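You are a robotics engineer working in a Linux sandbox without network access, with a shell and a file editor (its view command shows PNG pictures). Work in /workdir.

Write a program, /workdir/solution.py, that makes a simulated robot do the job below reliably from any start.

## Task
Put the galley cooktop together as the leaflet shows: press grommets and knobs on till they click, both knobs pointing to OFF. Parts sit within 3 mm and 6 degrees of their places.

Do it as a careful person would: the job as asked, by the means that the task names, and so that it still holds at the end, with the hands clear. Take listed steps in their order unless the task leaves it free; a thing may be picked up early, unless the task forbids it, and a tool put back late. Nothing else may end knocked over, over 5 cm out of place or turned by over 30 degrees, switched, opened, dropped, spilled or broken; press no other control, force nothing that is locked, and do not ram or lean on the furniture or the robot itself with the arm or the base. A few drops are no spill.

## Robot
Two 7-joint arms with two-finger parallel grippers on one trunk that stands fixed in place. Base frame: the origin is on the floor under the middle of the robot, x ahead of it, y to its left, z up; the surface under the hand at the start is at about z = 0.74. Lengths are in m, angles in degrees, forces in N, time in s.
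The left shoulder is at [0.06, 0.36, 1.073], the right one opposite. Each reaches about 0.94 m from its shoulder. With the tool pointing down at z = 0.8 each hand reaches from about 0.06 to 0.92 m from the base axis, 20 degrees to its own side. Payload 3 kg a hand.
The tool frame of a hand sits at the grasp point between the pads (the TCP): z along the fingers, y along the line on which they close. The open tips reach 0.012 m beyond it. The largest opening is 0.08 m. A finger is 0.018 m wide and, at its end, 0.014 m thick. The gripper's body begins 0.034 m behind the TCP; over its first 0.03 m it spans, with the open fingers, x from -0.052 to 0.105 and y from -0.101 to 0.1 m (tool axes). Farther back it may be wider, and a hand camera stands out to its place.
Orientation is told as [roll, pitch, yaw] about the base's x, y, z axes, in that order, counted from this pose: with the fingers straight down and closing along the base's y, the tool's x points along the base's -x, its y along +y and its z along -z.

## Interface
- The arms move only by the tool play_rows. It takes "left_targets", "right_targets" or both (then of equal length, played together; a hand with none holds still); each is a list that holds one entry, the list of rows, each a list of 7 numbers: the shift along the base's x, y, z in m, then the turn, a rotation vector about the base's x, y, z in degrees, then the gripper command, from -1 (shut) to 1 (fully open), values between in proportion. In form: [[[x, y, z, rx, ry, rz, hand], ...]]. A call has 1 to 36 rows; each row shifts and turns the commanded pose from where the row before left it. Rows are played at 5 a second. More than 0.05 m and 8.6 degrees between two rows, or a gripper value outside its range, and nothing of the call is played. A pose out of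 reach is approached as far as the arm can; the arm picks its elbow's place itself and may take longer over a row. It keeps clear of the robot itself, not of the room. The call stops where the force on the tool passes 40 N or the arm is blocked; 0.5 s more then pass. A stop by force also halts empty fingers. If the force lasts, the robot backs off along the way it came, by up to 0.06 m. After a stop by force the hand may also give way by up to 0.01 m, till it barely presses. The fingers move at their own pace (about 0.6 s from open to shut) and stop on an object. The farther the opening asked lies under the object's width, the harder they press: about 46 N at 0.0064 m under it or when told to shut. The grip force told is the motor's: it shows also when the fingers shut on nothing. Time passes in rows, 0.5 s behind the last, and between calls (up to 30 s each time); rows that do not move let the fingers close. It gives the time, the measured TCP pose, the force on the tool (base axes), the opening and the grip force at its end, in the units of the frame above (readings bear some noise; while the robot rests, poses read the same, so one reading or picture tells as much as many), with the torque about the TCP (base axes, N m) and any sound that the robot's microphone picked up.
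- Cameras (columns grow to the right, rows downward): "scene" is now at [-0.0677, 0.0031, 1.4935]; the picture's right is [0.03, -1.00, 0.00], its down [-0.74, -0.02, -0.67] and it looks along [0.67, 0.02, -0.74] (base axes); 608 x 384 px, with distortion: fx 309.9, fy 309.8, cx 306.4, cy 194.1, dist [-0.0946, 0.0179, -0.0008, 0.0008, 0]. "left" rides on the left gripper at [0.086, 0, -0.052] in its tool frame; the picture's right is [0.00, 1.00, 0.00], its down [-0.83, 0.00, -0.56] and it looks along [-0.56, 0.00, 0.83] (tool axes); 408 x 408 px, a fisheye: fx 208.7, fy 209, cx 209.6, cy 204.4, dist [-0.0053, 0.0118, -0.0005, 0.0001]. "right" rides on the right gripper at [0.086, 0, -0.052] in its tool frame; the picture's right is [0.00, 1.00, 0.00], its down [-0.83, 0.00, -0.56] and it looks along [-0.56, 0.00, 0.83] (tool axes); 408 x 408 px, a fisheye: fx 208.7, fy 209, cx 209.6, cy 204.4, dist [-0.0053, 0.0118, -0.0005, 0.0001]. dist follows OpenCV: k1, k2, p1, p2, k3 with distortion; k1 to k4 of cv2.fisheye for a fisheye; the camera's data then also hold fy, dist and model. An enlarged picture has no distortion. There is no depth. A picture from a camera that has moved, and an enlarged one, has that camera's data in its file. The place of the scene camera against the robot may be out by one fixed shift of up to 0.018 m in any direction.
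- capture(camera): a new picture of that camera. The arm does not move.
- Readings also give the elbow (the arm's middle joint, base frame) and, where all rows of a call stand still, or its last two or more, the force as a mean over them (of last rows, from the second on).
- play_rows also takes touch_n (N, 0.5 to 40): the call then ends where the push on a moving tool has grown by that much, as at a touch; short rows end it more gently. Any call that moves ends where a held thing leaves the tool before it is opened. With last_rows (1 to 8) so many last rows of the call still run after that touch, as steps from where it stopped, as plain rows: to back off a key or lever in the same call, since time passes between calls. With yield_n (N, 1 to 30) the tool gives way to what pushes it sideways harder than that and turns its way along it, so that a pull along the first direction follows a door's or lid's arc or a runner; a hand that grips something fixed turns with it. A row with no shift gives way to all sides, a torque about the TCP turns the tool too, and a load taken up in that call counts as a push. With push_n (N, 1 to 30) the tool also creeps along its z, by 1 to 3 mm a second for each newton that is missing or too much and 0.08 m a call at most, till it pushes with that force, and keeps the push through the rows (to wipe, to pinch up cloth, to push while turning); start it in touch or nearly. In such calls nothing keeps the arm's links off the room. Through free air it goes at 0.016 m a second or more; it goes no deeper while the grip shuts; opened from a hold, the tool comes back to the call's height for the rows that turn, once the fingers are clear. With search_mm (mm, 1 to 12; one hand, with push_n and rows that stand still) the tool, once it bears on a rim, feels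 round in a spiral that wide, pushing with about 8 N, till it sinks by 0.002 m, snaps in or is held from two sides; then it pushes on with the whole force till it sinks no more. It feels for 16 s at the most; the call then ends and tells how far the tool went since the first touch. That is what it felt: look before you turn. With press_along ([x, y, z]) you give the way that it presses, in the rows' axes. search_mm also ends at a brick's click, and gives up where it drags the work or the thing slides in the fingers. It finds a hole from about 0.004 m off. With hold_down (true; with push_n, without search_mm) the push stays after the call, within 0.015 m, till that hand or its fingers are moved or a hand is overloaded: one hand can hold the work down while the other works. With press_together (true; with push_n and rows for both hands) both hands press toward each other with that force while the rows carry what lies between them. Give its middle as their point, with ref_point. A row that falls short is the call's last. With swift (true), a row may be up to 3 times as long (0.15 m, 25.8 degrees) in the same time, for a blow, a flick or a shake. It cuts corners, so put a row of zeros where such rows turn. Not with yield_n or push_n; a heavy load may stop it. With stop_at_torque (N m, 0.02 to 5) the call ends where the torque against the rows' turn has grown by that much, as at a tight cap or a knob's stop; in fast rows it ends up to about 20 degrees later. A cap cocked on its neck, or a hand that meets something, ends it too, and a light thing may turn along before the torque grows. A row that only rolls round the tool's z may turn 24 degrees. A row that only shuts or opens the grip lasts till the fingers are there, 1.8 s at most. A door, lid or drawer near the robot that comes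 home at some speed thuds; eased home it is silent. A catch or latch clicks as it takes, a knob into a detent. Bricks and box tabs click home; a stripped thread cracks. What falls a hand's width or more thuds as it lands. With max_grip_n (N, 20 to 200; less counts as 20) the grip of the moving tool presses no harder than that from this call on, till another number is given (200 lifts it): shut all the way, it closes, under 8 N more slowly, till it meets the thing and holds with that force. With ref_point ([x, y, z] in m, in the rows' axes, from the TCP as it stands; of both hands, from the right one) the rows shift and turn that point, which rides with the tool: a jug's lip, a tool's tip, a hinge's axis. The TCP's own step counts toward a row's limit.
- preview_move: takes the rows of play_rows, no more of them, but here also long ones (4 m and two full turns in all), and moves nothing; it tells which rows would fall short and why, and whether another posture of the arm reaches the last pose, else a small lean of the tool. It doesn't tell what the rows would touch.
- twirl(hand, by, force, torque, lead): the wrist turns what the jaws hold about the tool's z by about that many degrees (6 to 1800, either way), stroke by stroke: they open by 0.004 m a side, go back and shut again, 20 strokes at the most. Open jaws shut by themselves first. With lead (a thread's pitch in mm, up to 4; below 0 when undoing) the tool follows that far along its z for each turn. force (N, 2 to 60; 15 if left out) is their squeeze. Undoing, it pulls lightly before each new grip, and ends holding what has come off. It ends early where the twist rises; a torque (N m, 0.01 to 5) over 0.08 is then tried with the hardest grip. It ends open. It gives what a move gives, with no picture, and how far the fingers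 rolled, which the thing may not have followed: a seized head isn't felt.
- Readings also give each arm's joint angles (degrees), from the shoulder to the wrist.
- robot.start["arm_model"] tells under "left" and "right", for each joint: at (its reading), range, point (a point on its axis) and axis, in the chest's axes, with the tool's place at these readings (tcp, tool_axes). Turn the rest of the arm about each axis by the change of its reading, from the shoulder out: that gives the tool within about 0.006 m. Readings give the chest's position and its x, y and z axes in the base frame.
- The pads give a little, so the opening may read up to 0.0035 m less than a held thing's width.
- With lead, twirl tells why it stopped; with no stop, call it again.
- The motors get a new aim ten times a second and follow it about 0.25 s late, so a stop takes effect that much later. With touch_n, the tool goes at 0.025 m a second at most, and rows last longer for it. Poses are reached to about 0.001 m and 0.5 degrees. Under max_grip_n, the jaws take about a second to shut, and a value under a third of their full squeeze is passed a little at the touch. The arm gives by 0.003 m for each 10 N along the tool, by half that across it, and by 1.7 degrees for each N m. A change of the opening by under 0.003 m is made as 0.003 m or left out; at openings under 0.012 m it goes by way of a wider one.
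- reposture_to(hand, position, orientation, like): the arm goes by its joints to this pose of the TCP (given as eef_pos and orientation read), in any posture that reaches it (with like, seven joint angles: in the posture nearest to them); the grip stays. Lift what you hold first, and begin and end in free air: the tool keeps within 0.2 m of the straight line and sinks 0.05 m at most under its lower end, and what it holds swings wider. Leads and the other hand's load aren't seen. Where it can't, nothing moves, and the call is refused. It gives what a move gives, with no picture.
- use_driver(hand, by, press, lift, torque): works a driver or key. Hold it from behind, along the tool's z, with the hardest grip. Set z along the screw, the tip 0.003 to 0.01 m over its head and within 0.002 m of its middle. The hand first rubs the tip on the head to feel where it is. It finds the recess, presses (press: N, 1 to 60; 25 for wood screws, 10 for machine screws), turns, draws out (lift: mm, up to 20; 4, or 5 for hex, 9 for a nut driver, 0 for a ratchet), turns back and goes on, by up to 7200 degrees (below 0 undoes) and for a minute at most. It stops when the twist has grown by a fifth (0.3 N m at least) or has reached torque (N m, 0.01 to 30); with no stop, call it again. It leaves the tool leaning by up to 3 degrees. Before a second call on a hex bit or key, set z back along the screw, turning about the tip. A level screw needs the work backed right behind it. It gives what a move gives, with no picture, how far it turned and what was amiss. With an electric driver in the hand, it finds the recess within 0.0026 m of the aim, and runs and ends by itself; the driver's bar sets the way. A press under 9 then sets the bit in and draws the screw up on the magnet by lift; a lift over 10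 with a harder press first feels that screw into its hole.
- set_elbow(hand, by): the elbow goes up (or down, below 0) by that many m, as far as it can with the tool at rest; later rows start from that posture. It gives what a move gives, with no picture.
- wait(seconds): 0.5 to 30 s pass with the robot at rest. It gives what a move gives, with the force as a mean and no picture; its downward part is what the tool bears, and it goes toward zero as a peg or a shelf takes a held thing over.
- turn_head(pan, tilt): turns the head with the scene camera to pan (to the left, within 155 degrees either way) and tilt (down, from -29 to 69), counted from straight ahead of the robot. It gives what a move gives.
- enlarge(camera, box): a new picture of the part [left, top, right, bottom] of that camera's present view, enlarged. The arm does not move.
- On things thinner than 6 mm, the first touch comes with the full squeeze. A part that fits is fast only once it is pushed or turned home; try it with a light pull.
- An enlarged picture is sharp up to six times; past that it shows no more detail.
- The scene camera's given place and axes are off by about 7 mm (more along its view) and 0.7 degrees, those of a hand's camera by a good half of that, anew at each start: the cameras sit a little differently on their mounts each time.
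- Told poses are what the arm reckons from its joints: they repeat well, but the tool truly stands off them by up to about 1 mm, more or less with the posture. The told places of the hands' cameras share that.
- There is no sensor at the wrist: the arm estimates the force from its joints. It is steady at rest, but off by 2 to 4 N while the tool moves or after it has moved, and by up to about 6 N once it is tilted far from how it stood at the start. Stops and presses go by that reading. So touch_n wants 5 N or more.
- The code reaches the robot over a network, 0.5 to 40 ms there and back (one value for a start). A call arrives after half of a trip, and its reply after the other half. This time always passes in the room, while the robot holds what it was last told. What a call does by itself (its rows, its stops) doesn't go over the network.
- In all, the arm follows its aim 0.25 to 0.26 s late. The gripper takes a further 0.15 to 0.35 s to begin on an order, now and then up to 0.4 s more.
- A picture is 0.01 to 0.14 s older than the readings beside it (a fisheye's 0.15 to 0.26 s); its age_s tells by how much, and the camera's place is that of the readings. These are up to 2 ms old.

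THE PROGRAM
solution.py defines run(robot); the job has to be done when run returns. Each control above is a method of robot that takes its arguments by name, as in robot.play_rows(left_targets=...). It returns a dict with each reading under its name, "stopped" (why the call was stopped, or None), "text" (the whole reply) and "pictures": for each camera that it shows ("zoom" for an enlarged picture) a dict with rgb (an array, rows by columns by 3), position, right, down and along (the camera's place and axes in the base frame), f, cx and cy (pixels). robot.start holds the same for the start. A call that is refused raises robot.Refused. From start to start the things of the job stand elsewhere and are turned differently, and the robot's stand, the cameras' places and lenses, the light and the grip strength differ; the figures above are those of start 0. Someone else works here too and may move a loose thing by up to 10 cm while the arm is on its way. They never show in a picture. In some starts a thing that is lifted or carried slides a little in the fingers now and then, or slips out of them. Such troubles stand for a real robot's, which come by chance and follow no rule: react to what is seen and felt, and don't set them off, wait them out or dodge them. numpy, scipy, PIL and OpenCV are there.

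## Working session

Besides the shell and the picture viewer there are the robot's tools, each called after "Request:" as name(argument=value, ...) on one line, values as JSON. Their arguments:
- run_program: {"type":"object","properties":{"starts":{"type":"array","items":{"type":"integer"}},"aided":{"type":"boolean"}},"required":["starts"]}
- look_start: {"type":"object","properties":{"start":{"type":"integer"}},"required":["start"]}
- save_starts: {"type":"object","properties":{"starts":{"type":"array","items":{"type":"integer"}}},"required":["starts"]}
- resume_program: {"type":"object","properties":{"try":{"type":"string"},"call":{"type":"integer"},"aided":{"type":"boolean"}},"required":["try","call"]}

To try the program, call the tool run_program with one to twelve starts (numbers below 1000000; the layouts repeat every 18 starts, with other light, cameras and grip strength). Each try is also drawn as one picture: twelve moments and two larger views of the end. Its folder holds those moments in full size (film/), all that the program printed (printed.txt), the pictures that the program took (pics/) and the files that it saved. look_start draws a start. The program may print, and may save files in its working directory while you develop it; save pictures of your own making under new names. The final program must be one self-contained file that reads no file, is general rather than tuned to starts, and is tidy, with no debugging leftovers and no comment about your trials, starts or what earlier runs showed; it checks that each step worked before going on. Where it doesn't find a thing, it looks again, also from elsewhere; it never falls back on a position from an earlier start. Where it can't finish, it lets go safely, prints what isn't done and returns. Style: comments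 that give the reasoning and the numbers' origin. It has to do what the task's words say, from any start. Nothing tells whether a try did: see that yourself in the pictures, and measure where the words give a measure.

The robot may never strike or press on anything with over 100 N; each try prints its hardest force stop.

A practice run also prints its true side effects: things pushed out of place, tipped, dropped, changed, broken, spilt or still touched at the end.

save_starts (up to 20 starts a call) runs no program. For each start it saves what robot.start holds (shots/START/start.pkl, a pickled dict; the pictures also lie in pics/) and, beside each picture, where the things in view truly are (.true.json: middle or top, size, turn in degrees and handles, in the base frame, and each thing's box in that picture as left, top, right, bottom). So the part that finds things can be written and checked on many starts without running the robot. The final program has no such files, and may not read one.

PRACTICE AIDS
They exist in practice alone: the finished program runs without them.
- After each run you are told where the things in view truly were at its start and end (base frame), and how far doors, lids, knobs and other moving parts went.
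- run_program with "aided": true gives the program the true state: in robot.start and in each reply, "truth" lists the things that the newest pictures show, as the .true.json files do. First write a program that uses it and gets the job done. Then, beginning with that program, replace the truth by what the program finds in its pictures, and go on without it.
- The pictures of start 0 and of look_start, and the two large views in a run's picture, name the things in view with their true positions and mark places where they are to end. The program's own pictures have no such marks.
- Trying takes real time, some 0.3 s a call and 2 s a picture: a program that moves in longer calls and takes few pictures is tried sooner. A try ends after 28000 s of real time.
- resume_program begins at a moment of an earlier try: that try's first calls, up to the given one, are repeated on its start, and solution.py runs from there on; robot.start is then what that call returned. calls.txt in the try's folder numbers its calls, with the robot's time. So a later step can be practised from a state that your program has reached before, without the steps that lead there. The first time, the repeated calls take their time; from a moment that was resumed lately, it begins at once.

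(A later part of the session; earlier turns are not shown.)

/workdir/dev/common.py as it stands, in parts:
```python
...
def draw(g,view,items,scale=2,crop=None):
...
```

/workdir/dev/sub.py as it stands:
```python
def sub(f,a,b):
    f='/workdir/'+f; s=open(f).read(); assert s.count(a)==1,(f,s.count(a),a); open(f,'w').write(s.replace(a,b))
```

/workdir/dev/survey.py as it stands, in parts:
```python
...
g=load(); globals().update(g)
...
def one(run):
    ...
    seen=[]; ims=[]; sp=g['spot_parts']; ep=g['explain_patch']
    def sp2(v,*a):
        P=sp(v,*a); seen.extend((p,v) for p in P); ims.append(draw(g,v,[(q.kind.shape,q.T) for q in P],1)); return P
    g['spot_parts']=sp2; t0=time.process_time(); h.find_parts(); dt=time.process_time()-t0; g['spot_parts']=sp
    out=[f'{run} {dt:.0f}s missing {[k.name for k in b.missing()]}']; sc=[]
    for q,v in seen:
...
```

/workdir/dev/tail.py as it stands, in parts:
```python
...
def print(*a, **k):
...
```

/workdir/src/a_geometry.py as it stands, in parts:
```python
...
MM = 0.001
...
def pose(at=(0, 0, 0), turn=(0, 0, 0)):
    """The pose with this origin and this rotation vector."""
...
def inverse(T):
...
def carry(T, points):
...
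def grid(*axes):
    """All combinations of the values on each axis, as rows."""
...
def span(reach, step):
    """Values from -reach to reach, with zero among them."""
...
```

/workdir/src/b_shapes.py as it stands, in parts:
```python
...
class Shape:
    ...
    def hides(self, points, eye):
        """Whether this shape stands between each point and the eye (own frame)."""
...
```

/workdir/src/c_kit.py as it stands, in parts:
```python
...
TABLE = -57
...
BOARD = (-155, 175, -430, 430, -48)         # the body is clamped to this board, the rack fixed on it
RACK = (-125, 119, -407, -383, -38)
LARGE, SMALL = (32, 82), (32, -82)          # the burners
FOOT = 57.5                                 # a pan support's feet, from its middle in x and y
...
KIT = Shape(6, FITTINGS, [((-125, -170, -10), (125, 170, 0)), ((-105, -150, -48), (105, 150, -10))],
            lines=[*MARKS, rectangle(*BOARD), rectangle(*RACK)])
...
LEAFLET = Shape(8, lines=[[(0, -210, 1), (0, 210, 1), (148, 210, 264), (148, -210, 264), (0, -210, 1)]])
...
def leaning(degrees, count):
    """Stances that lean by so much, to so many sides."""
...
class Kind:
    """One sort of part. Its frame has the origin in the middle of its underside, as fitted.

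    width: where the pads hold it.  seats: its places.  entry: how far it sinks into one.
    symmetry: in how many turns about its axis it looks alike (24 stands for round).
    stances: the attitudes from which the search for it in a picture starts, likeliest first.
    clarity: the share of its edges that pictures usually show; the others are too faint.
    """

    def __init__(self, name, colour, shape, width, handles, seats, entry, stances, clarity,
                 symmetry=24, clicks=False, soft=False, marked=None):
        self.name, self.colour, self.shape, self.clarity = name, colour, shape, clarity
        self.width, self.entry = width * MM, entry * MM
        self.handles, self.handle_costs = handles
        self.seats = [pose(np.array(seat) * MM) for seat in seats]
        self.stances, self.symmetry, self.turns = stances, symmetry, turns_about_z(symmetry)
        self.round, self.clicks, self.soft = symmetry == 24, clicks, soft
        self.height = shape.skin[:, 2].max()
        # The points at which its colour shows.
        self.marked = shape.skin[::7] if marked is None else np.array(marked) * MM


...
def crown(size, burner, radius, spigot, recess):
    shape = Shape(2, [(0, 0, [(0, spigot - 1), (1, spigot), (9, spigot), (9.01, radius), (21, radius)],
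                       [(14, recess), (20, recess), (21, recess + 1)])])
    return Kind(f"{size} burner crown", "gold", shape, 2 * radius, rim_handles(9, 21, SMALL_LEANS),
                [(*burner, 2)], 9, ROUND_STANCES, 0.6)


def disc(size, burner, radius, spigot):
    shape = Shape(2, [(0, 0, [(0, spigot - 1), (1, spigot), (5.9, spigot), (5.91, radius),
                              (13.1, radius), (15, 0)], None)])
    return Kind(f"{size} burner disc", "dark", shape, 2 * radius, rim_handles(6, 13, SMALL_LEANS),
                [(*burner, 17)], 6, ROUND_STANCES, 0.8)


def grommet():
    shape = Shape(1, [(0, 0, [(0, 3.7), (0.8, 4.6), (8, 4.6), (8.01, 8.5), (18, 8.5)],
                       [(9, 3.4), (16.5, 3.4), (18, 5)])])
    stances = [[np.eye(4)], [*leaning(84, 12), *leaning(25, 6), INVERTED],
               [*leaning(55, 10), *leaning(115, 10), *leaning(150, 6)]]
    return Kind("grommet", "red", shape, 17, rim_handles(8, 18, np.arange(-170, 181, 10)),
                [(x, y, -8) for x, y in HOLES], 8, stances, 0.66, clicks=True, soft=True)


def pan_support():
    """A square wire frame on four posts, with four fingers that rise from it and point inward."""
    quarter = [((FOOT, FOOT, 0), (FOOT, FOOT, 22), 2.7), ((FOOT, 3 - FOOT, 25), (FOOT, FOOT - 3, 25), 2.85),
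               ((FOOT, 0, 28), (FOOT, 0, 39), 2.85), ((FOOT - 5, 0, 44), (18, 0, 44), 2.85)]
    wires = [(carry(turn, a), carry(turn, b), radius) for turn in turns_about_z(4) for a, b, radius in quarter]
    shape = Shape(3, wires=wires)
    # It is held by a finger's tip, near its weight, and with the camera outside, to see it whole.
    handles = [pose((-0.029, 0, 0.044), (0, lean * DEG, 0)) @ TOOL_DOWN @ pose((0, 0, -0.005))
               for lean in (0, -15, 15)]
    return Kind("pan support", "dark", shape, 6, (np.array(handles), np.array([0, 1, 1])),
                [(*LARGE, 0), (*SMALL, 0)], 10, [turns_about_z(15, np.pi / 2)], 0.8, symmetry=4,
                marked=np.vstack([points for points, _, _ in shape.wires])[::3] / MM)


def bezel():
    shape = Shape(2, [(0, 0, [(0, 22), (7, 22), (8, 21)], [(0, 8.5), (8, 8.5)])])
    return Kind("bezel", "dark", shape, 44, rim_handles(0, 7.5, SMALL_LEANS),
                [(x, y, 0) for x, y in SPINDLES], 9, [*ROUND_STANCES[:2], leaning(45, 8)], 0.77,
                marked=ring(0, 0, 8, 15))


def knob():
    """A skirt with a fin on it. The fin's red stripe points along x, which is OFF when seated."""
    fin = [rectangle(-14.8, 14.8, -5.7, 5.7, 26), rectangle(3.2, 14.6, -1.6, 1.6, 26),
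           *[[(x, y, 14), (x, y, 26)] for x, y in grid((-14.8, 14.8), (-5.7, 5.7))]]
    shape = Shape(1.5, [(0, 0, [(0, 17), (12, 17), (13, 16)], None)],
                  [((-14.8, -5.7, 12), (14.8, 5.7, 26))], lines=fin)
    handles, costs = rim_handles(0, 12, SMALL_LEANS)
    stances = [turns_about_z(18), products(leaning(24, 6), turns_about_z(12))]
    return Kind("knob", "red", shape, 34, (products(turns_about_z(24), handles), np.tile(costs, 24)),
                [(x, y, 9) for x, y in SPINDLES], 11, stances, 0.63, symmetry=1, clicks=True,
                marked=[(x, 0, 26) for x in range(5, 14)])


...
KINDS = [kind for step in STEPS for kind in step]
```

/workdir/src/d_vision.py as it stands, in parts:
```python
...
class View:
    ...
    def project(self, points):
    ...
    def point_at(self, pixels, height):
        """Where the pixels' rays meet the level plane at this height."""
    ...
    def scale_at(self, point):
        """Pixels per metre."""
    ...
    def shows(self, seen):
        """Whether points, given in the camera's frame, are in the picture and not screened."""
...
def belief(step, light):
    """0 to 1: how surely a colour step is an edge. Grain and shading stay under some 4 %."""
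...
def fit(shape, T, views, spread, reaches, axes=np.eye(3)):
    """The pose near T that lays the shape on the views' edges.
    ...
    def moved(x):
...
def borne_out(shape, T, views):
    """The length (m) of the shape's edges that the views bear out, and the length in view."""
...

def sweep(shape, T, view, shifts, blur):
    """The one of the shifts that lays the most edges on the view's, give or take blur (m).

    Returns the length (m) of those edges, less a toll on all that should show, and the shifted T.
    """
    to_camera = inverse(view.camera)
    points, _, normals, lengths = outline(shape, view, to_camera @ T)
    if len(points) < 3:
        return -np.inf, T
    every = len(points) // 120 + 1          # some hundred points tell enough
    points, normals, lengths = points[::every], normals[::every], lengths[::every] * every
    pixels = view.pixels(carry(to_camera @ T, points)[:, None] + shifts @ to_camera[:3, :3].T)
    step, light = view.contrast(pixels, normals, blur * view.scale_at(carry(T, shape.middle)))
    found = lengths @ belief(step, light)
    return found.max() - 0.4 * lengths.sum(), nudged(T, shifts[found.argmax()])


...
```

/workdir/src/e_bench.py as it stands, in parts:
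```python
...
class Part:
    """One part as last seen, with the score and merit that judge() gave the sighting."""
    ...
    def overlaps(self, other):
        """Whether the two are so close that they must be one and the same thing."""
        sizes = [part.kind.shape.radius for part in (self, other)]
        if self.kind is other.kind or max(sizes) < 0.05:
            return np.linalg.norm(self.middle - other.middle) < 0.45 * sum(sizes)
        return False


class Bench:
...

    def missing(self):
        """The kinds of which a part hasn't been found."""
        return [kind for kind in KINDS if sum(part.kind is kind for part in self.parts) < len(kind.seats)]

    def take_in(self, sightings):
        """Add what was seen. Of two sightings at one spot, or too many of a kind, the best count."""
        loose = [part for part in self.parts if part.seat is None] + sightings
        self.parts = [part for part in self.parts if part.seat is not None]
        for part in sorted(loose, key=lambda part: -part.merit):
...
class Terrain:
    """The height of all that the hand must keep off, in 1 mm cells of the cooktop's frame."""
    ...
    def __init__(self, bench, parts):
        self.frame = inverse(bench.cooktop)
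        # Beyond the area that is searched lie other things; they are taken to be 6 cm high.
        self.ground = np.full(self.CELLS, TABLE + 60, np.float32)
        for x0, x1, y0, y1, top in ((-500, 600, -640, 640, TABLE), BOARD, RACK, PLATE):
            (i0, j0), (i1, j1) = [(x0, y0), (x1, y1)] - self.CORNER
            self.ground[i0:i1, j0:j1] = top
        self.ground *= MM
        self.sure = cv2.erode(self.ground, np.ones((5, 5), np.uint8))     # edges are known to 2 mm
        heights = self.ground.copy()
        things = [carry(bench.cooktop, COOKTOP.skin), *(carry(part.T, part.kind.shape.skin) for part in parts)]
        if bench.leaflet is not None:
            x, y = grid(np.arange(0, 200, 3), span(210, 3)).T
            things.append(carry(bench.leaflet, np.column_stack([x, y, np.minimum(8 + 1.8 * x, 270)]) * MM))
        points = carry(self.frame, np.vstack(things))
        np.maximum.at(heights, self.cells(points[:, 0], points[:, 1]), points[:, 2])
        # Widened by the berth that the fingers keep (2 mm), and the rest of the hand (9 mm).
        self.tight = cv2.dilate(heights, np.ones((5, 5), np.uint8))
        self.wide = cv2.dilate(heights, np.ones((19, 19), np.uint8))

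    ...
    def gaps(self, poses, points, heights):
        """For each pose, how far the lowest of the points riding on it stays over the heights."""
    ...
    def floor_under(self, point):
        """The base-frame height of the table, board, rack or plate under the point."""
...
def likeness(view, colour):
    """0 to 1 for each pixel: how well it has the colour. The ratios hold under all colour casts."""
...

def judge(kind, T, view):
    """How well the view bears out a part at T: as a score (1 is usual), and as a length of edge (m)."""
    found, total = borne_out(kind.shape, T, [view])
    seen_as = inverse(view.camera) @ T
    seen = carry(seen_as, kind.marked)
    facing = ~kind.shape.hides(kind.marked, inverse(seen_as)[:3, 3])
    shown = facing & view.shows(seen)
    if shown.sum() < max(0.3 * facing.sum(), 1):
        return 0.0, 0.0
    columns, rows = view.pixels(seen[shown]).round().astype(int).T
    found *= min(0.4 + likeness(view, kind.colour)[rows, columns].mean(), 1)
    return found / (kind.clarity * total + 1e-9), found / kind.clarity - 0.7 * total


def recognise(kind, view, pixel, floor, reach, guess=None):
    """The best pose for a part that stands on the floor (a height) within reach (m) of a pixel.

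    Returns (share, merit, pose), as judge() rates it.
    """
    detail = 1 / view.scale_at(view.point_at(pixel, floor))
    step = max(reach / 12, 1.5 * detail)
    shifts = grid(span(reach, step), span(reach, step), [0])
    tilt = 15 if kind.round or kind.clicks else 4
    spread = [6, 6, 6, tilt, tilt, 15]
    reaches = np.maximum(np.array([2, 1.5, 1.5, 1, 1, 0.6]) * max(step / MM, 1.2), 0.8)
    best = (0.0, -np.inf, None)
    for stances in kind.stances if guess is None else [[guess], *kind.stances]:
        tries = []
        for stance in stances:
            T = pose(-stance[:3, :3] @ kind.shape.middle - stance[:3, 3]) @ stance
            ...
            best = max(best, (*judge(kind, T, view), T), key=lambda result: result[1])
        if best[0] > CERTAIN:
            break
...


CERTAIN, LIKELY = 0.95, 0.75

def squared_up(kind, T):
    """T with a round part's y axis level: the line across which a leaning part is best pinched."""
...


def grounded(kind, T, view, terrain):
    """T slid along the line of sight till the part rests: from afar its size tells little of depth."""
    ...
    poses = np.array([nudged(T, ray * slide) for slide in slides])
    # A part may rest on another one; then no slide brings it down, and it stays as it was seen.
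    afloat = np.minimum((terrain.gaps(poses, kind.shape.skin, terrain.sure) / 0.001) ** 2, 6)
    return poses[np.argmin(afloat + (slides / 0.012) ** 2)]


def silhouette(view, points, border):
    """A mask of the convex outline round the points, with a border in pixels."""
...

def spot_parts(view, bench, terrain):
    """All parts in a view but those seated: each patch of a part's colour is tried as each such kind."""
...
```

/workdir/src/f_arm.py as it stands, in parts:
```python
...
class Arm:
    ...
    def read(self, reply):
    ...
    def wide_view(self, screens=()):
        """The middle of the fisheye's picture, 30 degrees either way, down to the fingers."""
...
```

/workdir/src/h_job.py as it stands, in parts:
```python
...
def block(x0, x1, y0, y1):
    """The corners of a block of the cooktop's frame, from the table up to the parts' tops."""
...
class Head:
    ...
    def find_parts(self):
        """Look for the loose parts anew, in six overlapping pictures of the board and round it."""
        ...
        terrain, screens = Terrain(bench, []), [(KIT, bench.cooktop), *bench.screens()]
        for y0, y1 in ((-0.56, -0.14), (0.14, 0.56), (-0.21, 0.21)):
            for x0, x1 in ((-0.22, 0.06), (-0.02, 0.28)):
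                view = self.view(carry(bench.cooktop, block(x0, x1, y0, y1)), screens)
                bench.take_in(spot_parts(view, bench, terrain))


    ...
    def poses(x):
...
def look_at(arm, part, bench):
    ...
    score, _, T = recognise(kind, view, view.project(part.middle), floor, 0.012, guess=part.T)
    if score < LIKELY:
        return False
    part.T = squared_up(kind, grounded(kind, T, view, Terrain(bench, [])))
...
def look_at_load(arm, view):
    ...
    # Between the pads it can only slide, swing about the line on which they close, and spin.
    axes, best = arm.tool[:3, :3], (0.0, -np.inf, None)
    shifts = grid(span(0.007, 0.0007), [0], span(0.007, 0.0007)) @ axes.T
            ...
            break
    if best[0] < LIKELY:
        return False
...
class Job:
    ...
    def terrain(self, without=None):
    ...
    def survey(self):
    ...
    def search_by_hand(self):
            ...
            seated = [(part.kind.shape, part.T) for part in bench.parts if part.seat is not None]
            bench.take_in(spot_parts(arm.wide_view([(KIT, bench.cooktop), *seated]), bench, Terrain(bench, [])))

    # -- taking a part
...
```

View /workdir/dev/m.png

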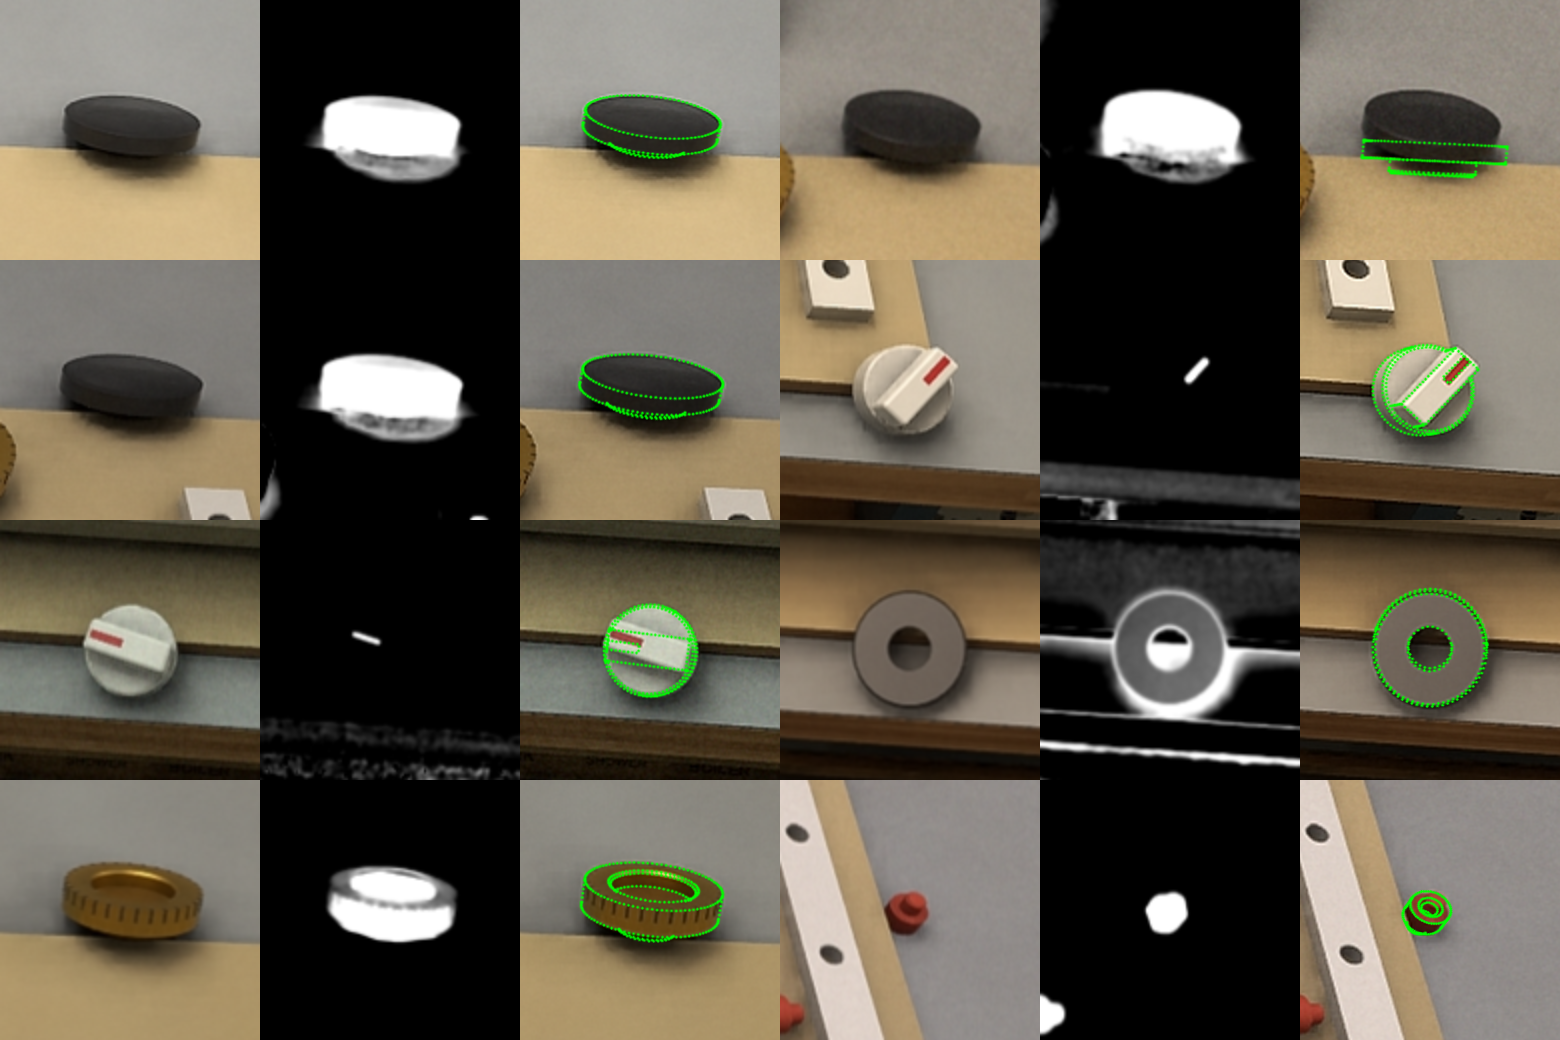

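```bash
cd /workdir/dev; python - <<'E'
from sub import sub
import re
f='src/c_kit.py'
sub(f,'''    clarity: the share of its edges that pictures usually show; the others are too faint.
''','''    clarity: the shares of its edges that a picture must bear out for a likely and for a certain
    sighting. They differ since some edges are faint, such as black on black.
''')
sub(f,'ROUND_STANCES, 0.6)','ROUND_STANCES, (0.46, 0.58))')
sub(f,'ROUND_STANCES, 0.8)','ROUND_STANCES, (0.56, 0.74))')
sub(f,'stances, 0.66, clicks','stances, (0.45, 0.72), clicks')
sub(f,'np.pi / 2)], 0.8, symmetry','np.pi / 2)], (0.55, 0.76), symmetry')
sub(f,'leaning(45, 8)], 0.77,','leaning(45, 8)], (0.58, 0.75),')
sub(f,'stances, 0.63, symmetry','stances, (0.48, 0.61), symmetry')
sub(f,'RACK = (-125, 119, -407, -383, -38)\n','RACK = (-125, 119, -407, -383, -39)\nRACK_HOLES = [(x, -395) for x in (-105, -37, 31, 99)]\n')
f='src/d_vision.py'
sub(f,'''def sweep(shape, T, view, shifts, blur):
    """The one of the shifts that lays the most edges on the view's, give or take blur (m).

    Returns the length (m) of those edges, less a toll on all that should show, and the shifted T.
    """''','''def sweep(shape, T, view, shifts, blur, weights=1.0):
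    """The one of the shifts that lays the most edges on the view's, give or take blur (m).

    Returns the length (m) of those edges, less a toll on all that should show, and the shifted T.
    """''')
sub(f,"found = lengths @ belief(step, light)\n","found = weights * (lengths @ belief(step, light))\n")
f='/workdir/src/e_bench.py'; s=open(f).read()
a=s.index('def judge('); b=s.index('def squared_up(')
s=s[:a]+'''def colour_match(kind, T, view, shifts=np.zeros((1, 3))):
    """For each shift of T, 0.3 to 1 by how well the part's colour shows; 0 if it is out of sight."""
    to_camera = inverse(view.camera)
    seen = carry(to_camera @ T, kind.marked)
    facing = ~kind.shape.hides(kind.marked, inverse(to_camera @ T)[:3, 3])
    shown = facing & view.shows(seen)
    if shown.sum() < max(0.3 * facing.sum(), 1):
        return np.zeros(len(shifts))
    pixels = view.pixels(seen[shown][:, None] + shifts @ to_camera[:3, :3].T).astype(np.float32)
    colour = cv2.remap(likeness(view, kind.colour), pixels, None, cv2.INTER_LINEAR)
    return 0.3 + 0.7 * np.minimum(colour / 0.35, 1).mean(0)


def judge(kind, T, view):
    """How well the view bears out a part at T.

    The score is over 0 for a likely sighting and over 1 for a certain one. The merit, the length
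    (m) of edge beyond what a likely sighting needs, decides between rival explanations.
    """
    found, total = borne_out(kind.shape, T, [view])
    likely, certain = kind.clarity
    merit = found * colour_match(kind, T, view)[0] - likely * total
    return (merit / total / (certain - likely), merit) if total else (-np.inf, -np.inf)


def recognise(kind, view, pixel, floor, reach, guess=None):
    """The best pose for a part that stands on the floor (a height) within reach (m) of a pixel.

    Returns (score, merit, pose), as judge() rates it.
    """
    detail = 1 / view.scale_at(view.point_at(pixel, floor))
    step = max(reach / 12, 1.5 * detail)
    shifts = grid(span(reach, step), span(reach, step), [0])
    tilt = 15 if kind.round or kind.clicks else 4
    spread = [6, 6, 6, tilt, tilt, 15]
    reaches = np.maximum(np.array([2, 1.5, 1.5, 1, 1, 0.6]) * max(step / MM, 1.2), 0.8)
    best = (-np.inf, -np.inf, None)
    for stances in kind.stances if guess is None else [[guess], *kind.stances]:
        tries = []
        for stance in stances:
            T = pose(-stance[:3, :3] @ kind.shape.middle - stance[:3, 3]) @ stance
            T = pose(view.point_at(pixel, floor - carry(T, kind.shape.skin)[:, 2].min())) @ T
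            tries.append(sweep(kind.shape, T, view, shifts, step / 2, colour_match(kind, T, view, shifts)))
        for _, T in sorted(tries, key=lambda result: -result[0])[:4]:
            T = fit(kind.shape, T, [view], spread, reaches)
            best = max(best, (*judge(kind, T, view), T), key=lambda result: result[1])
        if best[0] > 1:
            break
    return best


'''+s[b:]
a=s.index('def spot_parts(')
s=s[:a]+'''def spot_parts(view, bench, terrain, least_likeness):
    """Add the view's parts to the bench: each patch of a part's colour is tried as each such kind."""
    cooktop, table = bench.cooktop, bench.cooktop[2, 3] + TABLE * MM
    per_mm = view.scale_at(view.point_at(view.size / 2, table)) * MM
    # The area searched: the board, and as far round it as things may lie or be moved.
    pixels = np.dstack(np.meshgrid(*map(np.arange, view.size)))
    x, y, _ = np.moveaxis(carry(terrain.frame, view.point_at(pixels, table)), -1, 0)
    unexplained = (x > -0.185) & (x < 0.3) & (abs(y) < 0.62)
    # Dark, but no parts: the gap under the plate's front edge, and the leaflet's print.
    unexplained &= ~silhouette(view, carry(cooktop, grid((-0.125, -0.105), (-0.17, 0.17), (-0.045, 0))), 0)
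    if bench.leaflet is not None:
        unexplained &= ~silhouette(view, carry(bench.leaflet, LEAFLET.points), 4 * per_mm)
    for part in bench.parts:
        if part.score > 1 or part.seat is not None:
            unexplained &= ~cover(view, part, 3 * per_mm)

    # Colour, whether solid or of wire, and the least patch (mm2): the knob's stripe has 35.
    for colour, solid, least in (("red", True, 14), ("gold", True, 300), ("dark", True, 250), ("dark", False, 600)):
        kinds = [kind for kind in KINDS if kind.colour == colour and kind.solid == solid]
        mask = (likeness(view, colour) > least_likeness) & unexplained
        if colour != "red" and solid:
            disc = cv2.getStructuringElement(cv2.MORPH_ELLIPSE, (int(8 * per_mm) | 1,) * 2)
            mask = cv2.morphologyEx(mask.astype(np.uint8), cv2.MORPH_OPEN, disc) > 0
        for _ in range(20):
            labels, count = ndimage.label(mask & unexplained)
            areas = np.bincount(labels.ravel())[1:] / per_mm ** 2
            if not count or areas.max() < least or not set(kinds) & set(bench.missing(least_score=1)):
                break
            patch = labels == areas.argmax() + 1
            mask &= ~patch
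            middle = pixels[patch].mean(0)
            # A part that the picture's edge cuts is whole in the next picture; wire spreads wide.
            if min(*middle, *(view.size - middle)) < 22 * per_mm \\
                    or not solid and min(cv2.minAreaRect(pixels[patch].astype(np.float32))[1]) < 30 * per_mm:
                continue
            part = explain_patch(kinds, view, middle, bench, terrain)
            if part is not None:
                bench.take_in(part)
                covered = cover(view, part, 3 * per_mm)
                unexplained &= ~covered
                if covered[patch].mean() > 0.1:
                    mask |= patch           # what is left of it may be a neighbour


def cover(view, part, border):
    """A mask of the pixels that a part takes up, with a border in pixels."""
    points = carry(part.T, part.kind.shape.skin)
    if part.kind.solid:
        return silhouette(view, points, border)
    mask = np.zeros(view.size[::-1], np.uint8)
    for pixel in np.clip(view.project(points), -5000, 5000).astype(int):
        cv2.circle(mask, pixel, int(border) + 1, 1, -1)
    return mask > 0


def explain_patch(kinds, view, pixel, bench, terrain):
    """The part that best explains a patch of colour, if any does."""
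    plate = bench.cooktop[2, 3]
    floor = plate
    if terrain.floor_under(view.point_at(pixel, plate + 0.005)) < plate - 0.001:
        floor = plate + (BOARD[-1] - 3) * MM
    best = None
    for kind in kinds:
        score, merit, T = recognise(kind, view, pixel, floor, min(0.9 * kind.shape.radius, 0.07))
        if merit > (0 if best is None else best.merit):
            T = grounded(kind, T, view, terrain)
            if terrain.gaps(T[None], kind.shape.skin, terrain.lowest)[0] > -0.012:
                best = Part(kind, squared_up(kind, T), score, merit)
    return best
'''
open(f,'w').write(s)
f='src/e_bench.py'
sub(f,'''    # A part may rest on another one; then no slide brings it down, and it stays as it was seen.
    afloat = np.minimum((terrain.gaps(poses, kind.shape.skin, terrain.sure) / 0.001) ** 2, 6)
    return poses[np.argmin(afloat + (slides / 0.012) ** 2)]''','''    afloat, sunk = (terrain.gaps(poses, kind.shape.skin, heights) for heights in (terrain.highest, terrain.lowest))
    # A part may rest on another one; then no slide brings it down, and it stays as it was seen.
    misfit = np.minimum(((np.maximum(afloat, 0) + np.minimum(sunk, 0)) / 0.001) ** 2, 6)
    return poses[np.argmin(misfit + (slides / 0.012) ** 2)]''')
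sub(f,'''        self.sure = cv2.erode(self.ground, np.ones((5, 5), np.uint8))     # edges are known to 2 mm
''','''        # What a part may rest on: edges are known to 2 mm, and a grommet may stand in the rack.
        self.highest, self.lowest = (grow(self.ground, np.ones((5, 5), np.uint8)) for grow in (cv2.dilate, cv2.erode))
        for hole in RACK_HOLES:
            cv2.circle(self.lowest, (hole - self.CORNER)[::-1], 11, BOARD[-1] * MM, -1)
''')
sub(f,'''    def missing(self):
        """The kinds of which a part hasn't been found."""
        return [kind for kind in KINDS if sum(part.kind is kind for part in self.parts) < len(kind.seats)]

    def take_in(self, sightings):
        """Add what was seen. Of two sightings at one spot, or too many of a kind, the best count."""
        loose = [part for part in self.parts if part.seat is None] + sightings
''','''    def missing(self, least_score=-np.inf):
        """The kinds of which a part hasn't been found, or not as surely as that."""
        found = [part.kind for part in self.parts if part.score > least_score or part.seat is not None]
        return [kind for kind in KINDS if found.count(kind) < len(kind.seats)]

    def take_in(self, sighting):
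        """Add what was seen. Of two sightings at one spot, or too many of a kind, the best count."""
        loose = [part for part in self.parts if part.seat is None] + [sighting]
''')
sub(f,'''        if self.kind is other.kind or max(sizes) < 0.05:
            return np.linalg.norm(self.middle - other.middle) < 0.45 * sum(sizes)
        return False''','''        # Depth is the least sure, so two sightings of a small part may lie 15 mm apart.
        return self.kind.solid == other.kind.solid \\
            and np.linalg.norm(self.middle - other.middle) < max(0.45 * sum(sizes), 0.015)''')
sub('src/c_kit.py','''        self.height = shape.skin[:, 2].max()
''','''        self.solid, self.height = bool(shape.lathes), shape.skin[:, 2].max()
''')
sub('src/c_kit.py',"shape.skin[::7] if marked is None","shape.skin[::len(shape.skin) // 80] if marked is None")
f='src/h_job.py'
sub(f,'''        for y0, y1 in ((-0.56, -0.14), (0.14, 0.56), (-0.21, 0.21)):
            for x0, x1 in ((-0.22, 0.06), (-0.02, 0.28)):
                view = self.view(carry(bench.cooktop, block(x0, x1, y0, y1)), screens)
                bench.take_in(spot_parts(view, bench, terrain))
''','''        views = [self.view(carry(bench.cooktop, block(*xs, *ys)), screens)
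                 for ys in ((-0.56, -0.14), (0.14, 0.56), (-0.21, 0.21)) for xs in ((-0.22, 0.06), (-0.02, 0.28))]
        # A black part that mirrors a lamp looks grey, so the second round takes fainter patches.
        for least_likeness in (0.5, 0.25):
            for view in views:
                spot_parts(view, bench, terrain, least_likeness)
            if not bench.missing(least_score=0.5):
                break
''')
sub(f,'''            bench.take_in(spot_parts(arm.wide_view([(KIT, bench.cooktop), *seated]), bench, Terrain(bench, [])))
''','''            view = arm.wide_view([(KIT, bench.cooktop), *seated])
            for least_likeness in (0.5, 0.25):
                spot_parts(view, bench, Terrain(bench, []), least_likeness)
''')
sub(f,"    if score < LIKELY:\n","    if score < 0:\n")
sub(f,"if best[0] > CERTAIN:","if best[0] > 0.7:")
sub(f,"if best[0] < LIKELY:","if best[0] < 0:")
sub(f,"arm.tool[:3, :3], (0.0, -np.inf, None)","arm.tool[:3, :3], (-np.inf, -np.inf, None)")
sub('dev/survey.py','''    def sp2(v,*a):
        P=sp(v,*a); seen.extend((p,v) for p in P); ims.append(draw(g,v,[(q.kind.shape,q.T) for q in P],1)); return P
    g['spot_parts']=sp2; t0=time.process_time(); h.find_parts(); dt=time.process_time()-t0; g['spot_parts']=sp
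    out=[f'{run} {dt:.0f}s missing''','''    tried=[]
    def ep2(k,v,px,*a):
        p=ep(k,v,px,*a); tried.append((v,px,p))
        if p: seen.append((p,v))
        return p
    g['explain_patch']=ep2; t0=time.process_time(); h.find_parts(); dt=time.process_time()-t0; g['explain_patch']=ep
    for v in dict.fromkeys(v for v,_,_ in tried):
        im=draw(g,v,[(q.kind.shape,q.T) for q,w in seen if w is v],1); ims.append(im)
        for w,px,p in tried:
            if w is v and p is None: cv2.circle(im,px.astype(int),5,(255,0,255),2)
    out=[f'{run} {dt:.0f}s tried {len(tried)} missing''')
E
export OMP_NUM_THREADS=1 OPENBLAS_NUM_THREADS=1; timeout 560 python survey.py
```

```text
010_start0 40s tried 45 missing ['large burner disc']
     KEPT grommet / grommet at [ 112. -429.  -39.] err [ 8.  -4.1 -7.2] tilt 0/0 merit 48 score 1.12
     drop small burner disc / large burner disc at [ 185. -272.  -44.] err [-26.3  11.5  11.2] tilt 41/23 merit 1 score 0.01
010_start1 49s tried 58 missing []
     drop grommet / grommet at [  30. -438.  -49.] err [-2.8  1.8  4.1] tilt 79/77 merit 16 score 0.38
     drop bezel / bezel at [-162.  -85.  -46.] err [-0.7 -0.   3.9] tilt 33/19 merit 69 score 0.94
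     drop grommet / grommet at [  30. -438.  -49.] err [-2.6  1.6  3.8] tilt 79/77 merit 16 score 0.38
     KEPT bezel / bezel at [-162.  -85.  -46.] err [-0.6 -0.   3.6] tilt 32/19 merit 76 score 1.05
     drop bezel / bezel at [-162.  -85.  -46.] err [-0.9 -0.1  4.2] tilt 32/19 merit 74 score 1.00
011_start20 15s tried 18 missing []
011_start21 49s tried 52 missing ['large burner disc']
     drop bezel / large burner disc at [ 184. -409.  -44.] err [ -66.3 -172.3    6.6] tilt 52/23 merit 8 score 0.22
011_start22 20s tried 24 missing []
011_start23 32s tried 36 missing []
     KEPT small burner crown / small burner crown at [ -37. -442.  -44.] err [-2.9  1.9  3.7] tilt 32/32 merit 31 score 0.70
     drop small burner crown / small burner crown at [ -37. -442.  -44.] err [-3.2  2.1  4.1] tilt 32/32 merit 28 score 0.62
     drop bezel / small burner crown at [ -37. -442.  -44.] err [  -5.7 -140.     7.5] tilt 55/32 merit 5 score 0.13
     drop bezel / large burner crown at [ 138. -412.  -38.] err [ -12.5 -170.1    1.4] tilt 55/0 merit 7 score 0.17
011_start24 50s tried 58 missing []
     KEPT grommet / grommet at [ -34. -429.  -39.] err [ 4.7 -4.  -7.4] tilt 0/0 merit 48 score 1.10
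     drop large burner disc / large burner disc at [  94. -229.  -41.] err [-3.7  1.4  2.3] tilt 8/0 merit 42 score 0.86
     drop large burner disc / large burner disc at [  94. -229.  -41.] err [-4.4  1.7  2.9] tilt 8/0 merit 45 score 0.94
     drop large burner disc / large burner disc at [  94. -229.  -41.] err [-3.5  0.9  2.9] tilt 9/0 merit 33 score 1.23
011_start25 11s tried 15 missing []
011_start26 35s tried 38 missing []
     drop large burner disc / large burner disc at [ 126. -327.  -41.] err [-3.8  1.7  2.2] tilt 7/0 merit 21 score 0.44
     drop grommet / grommet at [ 189. -303.  -48.] err [-7.7  3.7  7.5] tilt 0/0 merit 34 score 0.79
011_start27 26s tried 28 missing []
     drop grommet / grommet at [ 172. -292.  -39.] err [ 6.1 -0.9 -5. ] tilt 0/0 merit 31 score 0.75
     KEPT grommet / grommet at [ 172. -292.  -39.] err [ 6.4 -1.  -5.3] tilt 0/0 merit 31 score 0.75
012_start28 54s tried 63 missing []
012_start29 17s tried 21 missing []
012_start30 43s tried 49 missing []
     drop grommet / grommet at [ -27. -440.  -48.] err [-4.3  2.7  5. ] tilt 180/180 merit 25 score 0.62
     KEPT grommet / grommet at [ -27. -440.  -48.] err [-3.8  2.3  4.4] tilt 180/180 merit 25 score 0.62
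     KEPT grommet / grommet at [ 171. -202.  -39.] err [ 6.9 -1.2 -5.5] tilt 0/0 merit 45 score 1.06
     drop grommet / grommet at [ -27. -440.  -48.] err [-4.3  2.7  5. ] tilt 180/180 merit 25 score 0.62
     drop grommet / grommet at [ -27. -440.  -48.] err [-3.9  2.3  4.4] tilt 180/180 merit 25 score 0.61
     drop large burner disc / cooktop body at [  0.   0. -14.] err [-146.3  130.1    0.3] tilt 49/0 merit 3 score 0.07
012_start31 24s tried 27 missing []
     drop grommet / grommet at [ -15. -429.  -39.] err [ 6.6 -3.8 -7.6] tilt 0/0 merit 42 score 0.97
     KEPT grommet / grommet at [ -15. -429.  -39.] err [ 6.9 -4.  -8.2] tilt 0/0 merit 47 score 1.09
012_start32 57s tried 64 missing []
     KEPT grommet / grommet at [ 172. -158.  -39.] err [ 6.1 -0.1 -6. ] tilt 0/0 merit 33 score 1.05
     KEPT large burner disc / large burner disc at [ 182. -345.  -43.] err [-9.3  1.2  4.2] tilt 17/26 merit 5 score 0.12
012_start33 38s tried 45 missing []
     drop small burner disc / large burner disc at [ 191. -323.  -45.] err [-29.3   8.7  10.7] tilt 42/17 merit 9 score 0.21
     drop large burner disc / large burner disc at [ 191. -323.  -45.] err [-8.8  3.6  4.2] tilt 11/17 merit 6 score 0.13
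     drop small burner disc / large burner disc at [ 191. -323.  -45.] err [-29.4   8.7  10.8] tilt 42/17 merit 8 score 0.19
     KEPT large burner disc / large burner disc at [ 191. -323.  -45.] err [-8.7  3.5  4.1] tilt 11/17 merit 6 score 0.15
012_start34 36s tried 43 missing []
     drop bezel / grommet at [ 141. -376.  -39.] err [ -20.7 -204.9    1.5] tilt 51/0 merit 1 score 0.02
012_start35 48s tried 54 missing []
     drop small burner disc / bezel at [-160. -433.  -47.] err [-3.   6.1  4.6] tilt 18/17 merit 8 score 0.21
grommet 111 [0.05, 0.25, 0.84, 1.15, 1.28]
knob 38 [0.78, 1.01, 1.34, 1.54, 1.68]
small burner crown 58 [0.02, 0.42, 0.61, 0.9, 1.04]
bezel 36 [0.65, 1.03, 1.2, 1.29, 1.35]
small burner disc 22 [0.82, 0.89, 1.17, 1.38, 1.43]
large burner crown 35 [0.03, 0.15, 0.39, 0.8, 0.88]
pan support 39 [0.57, 1.0, 1.3, 1.48, 1.75]
large burner disc 19 [0.3, 0.64, 0.99, 1.54, 1.96]
```

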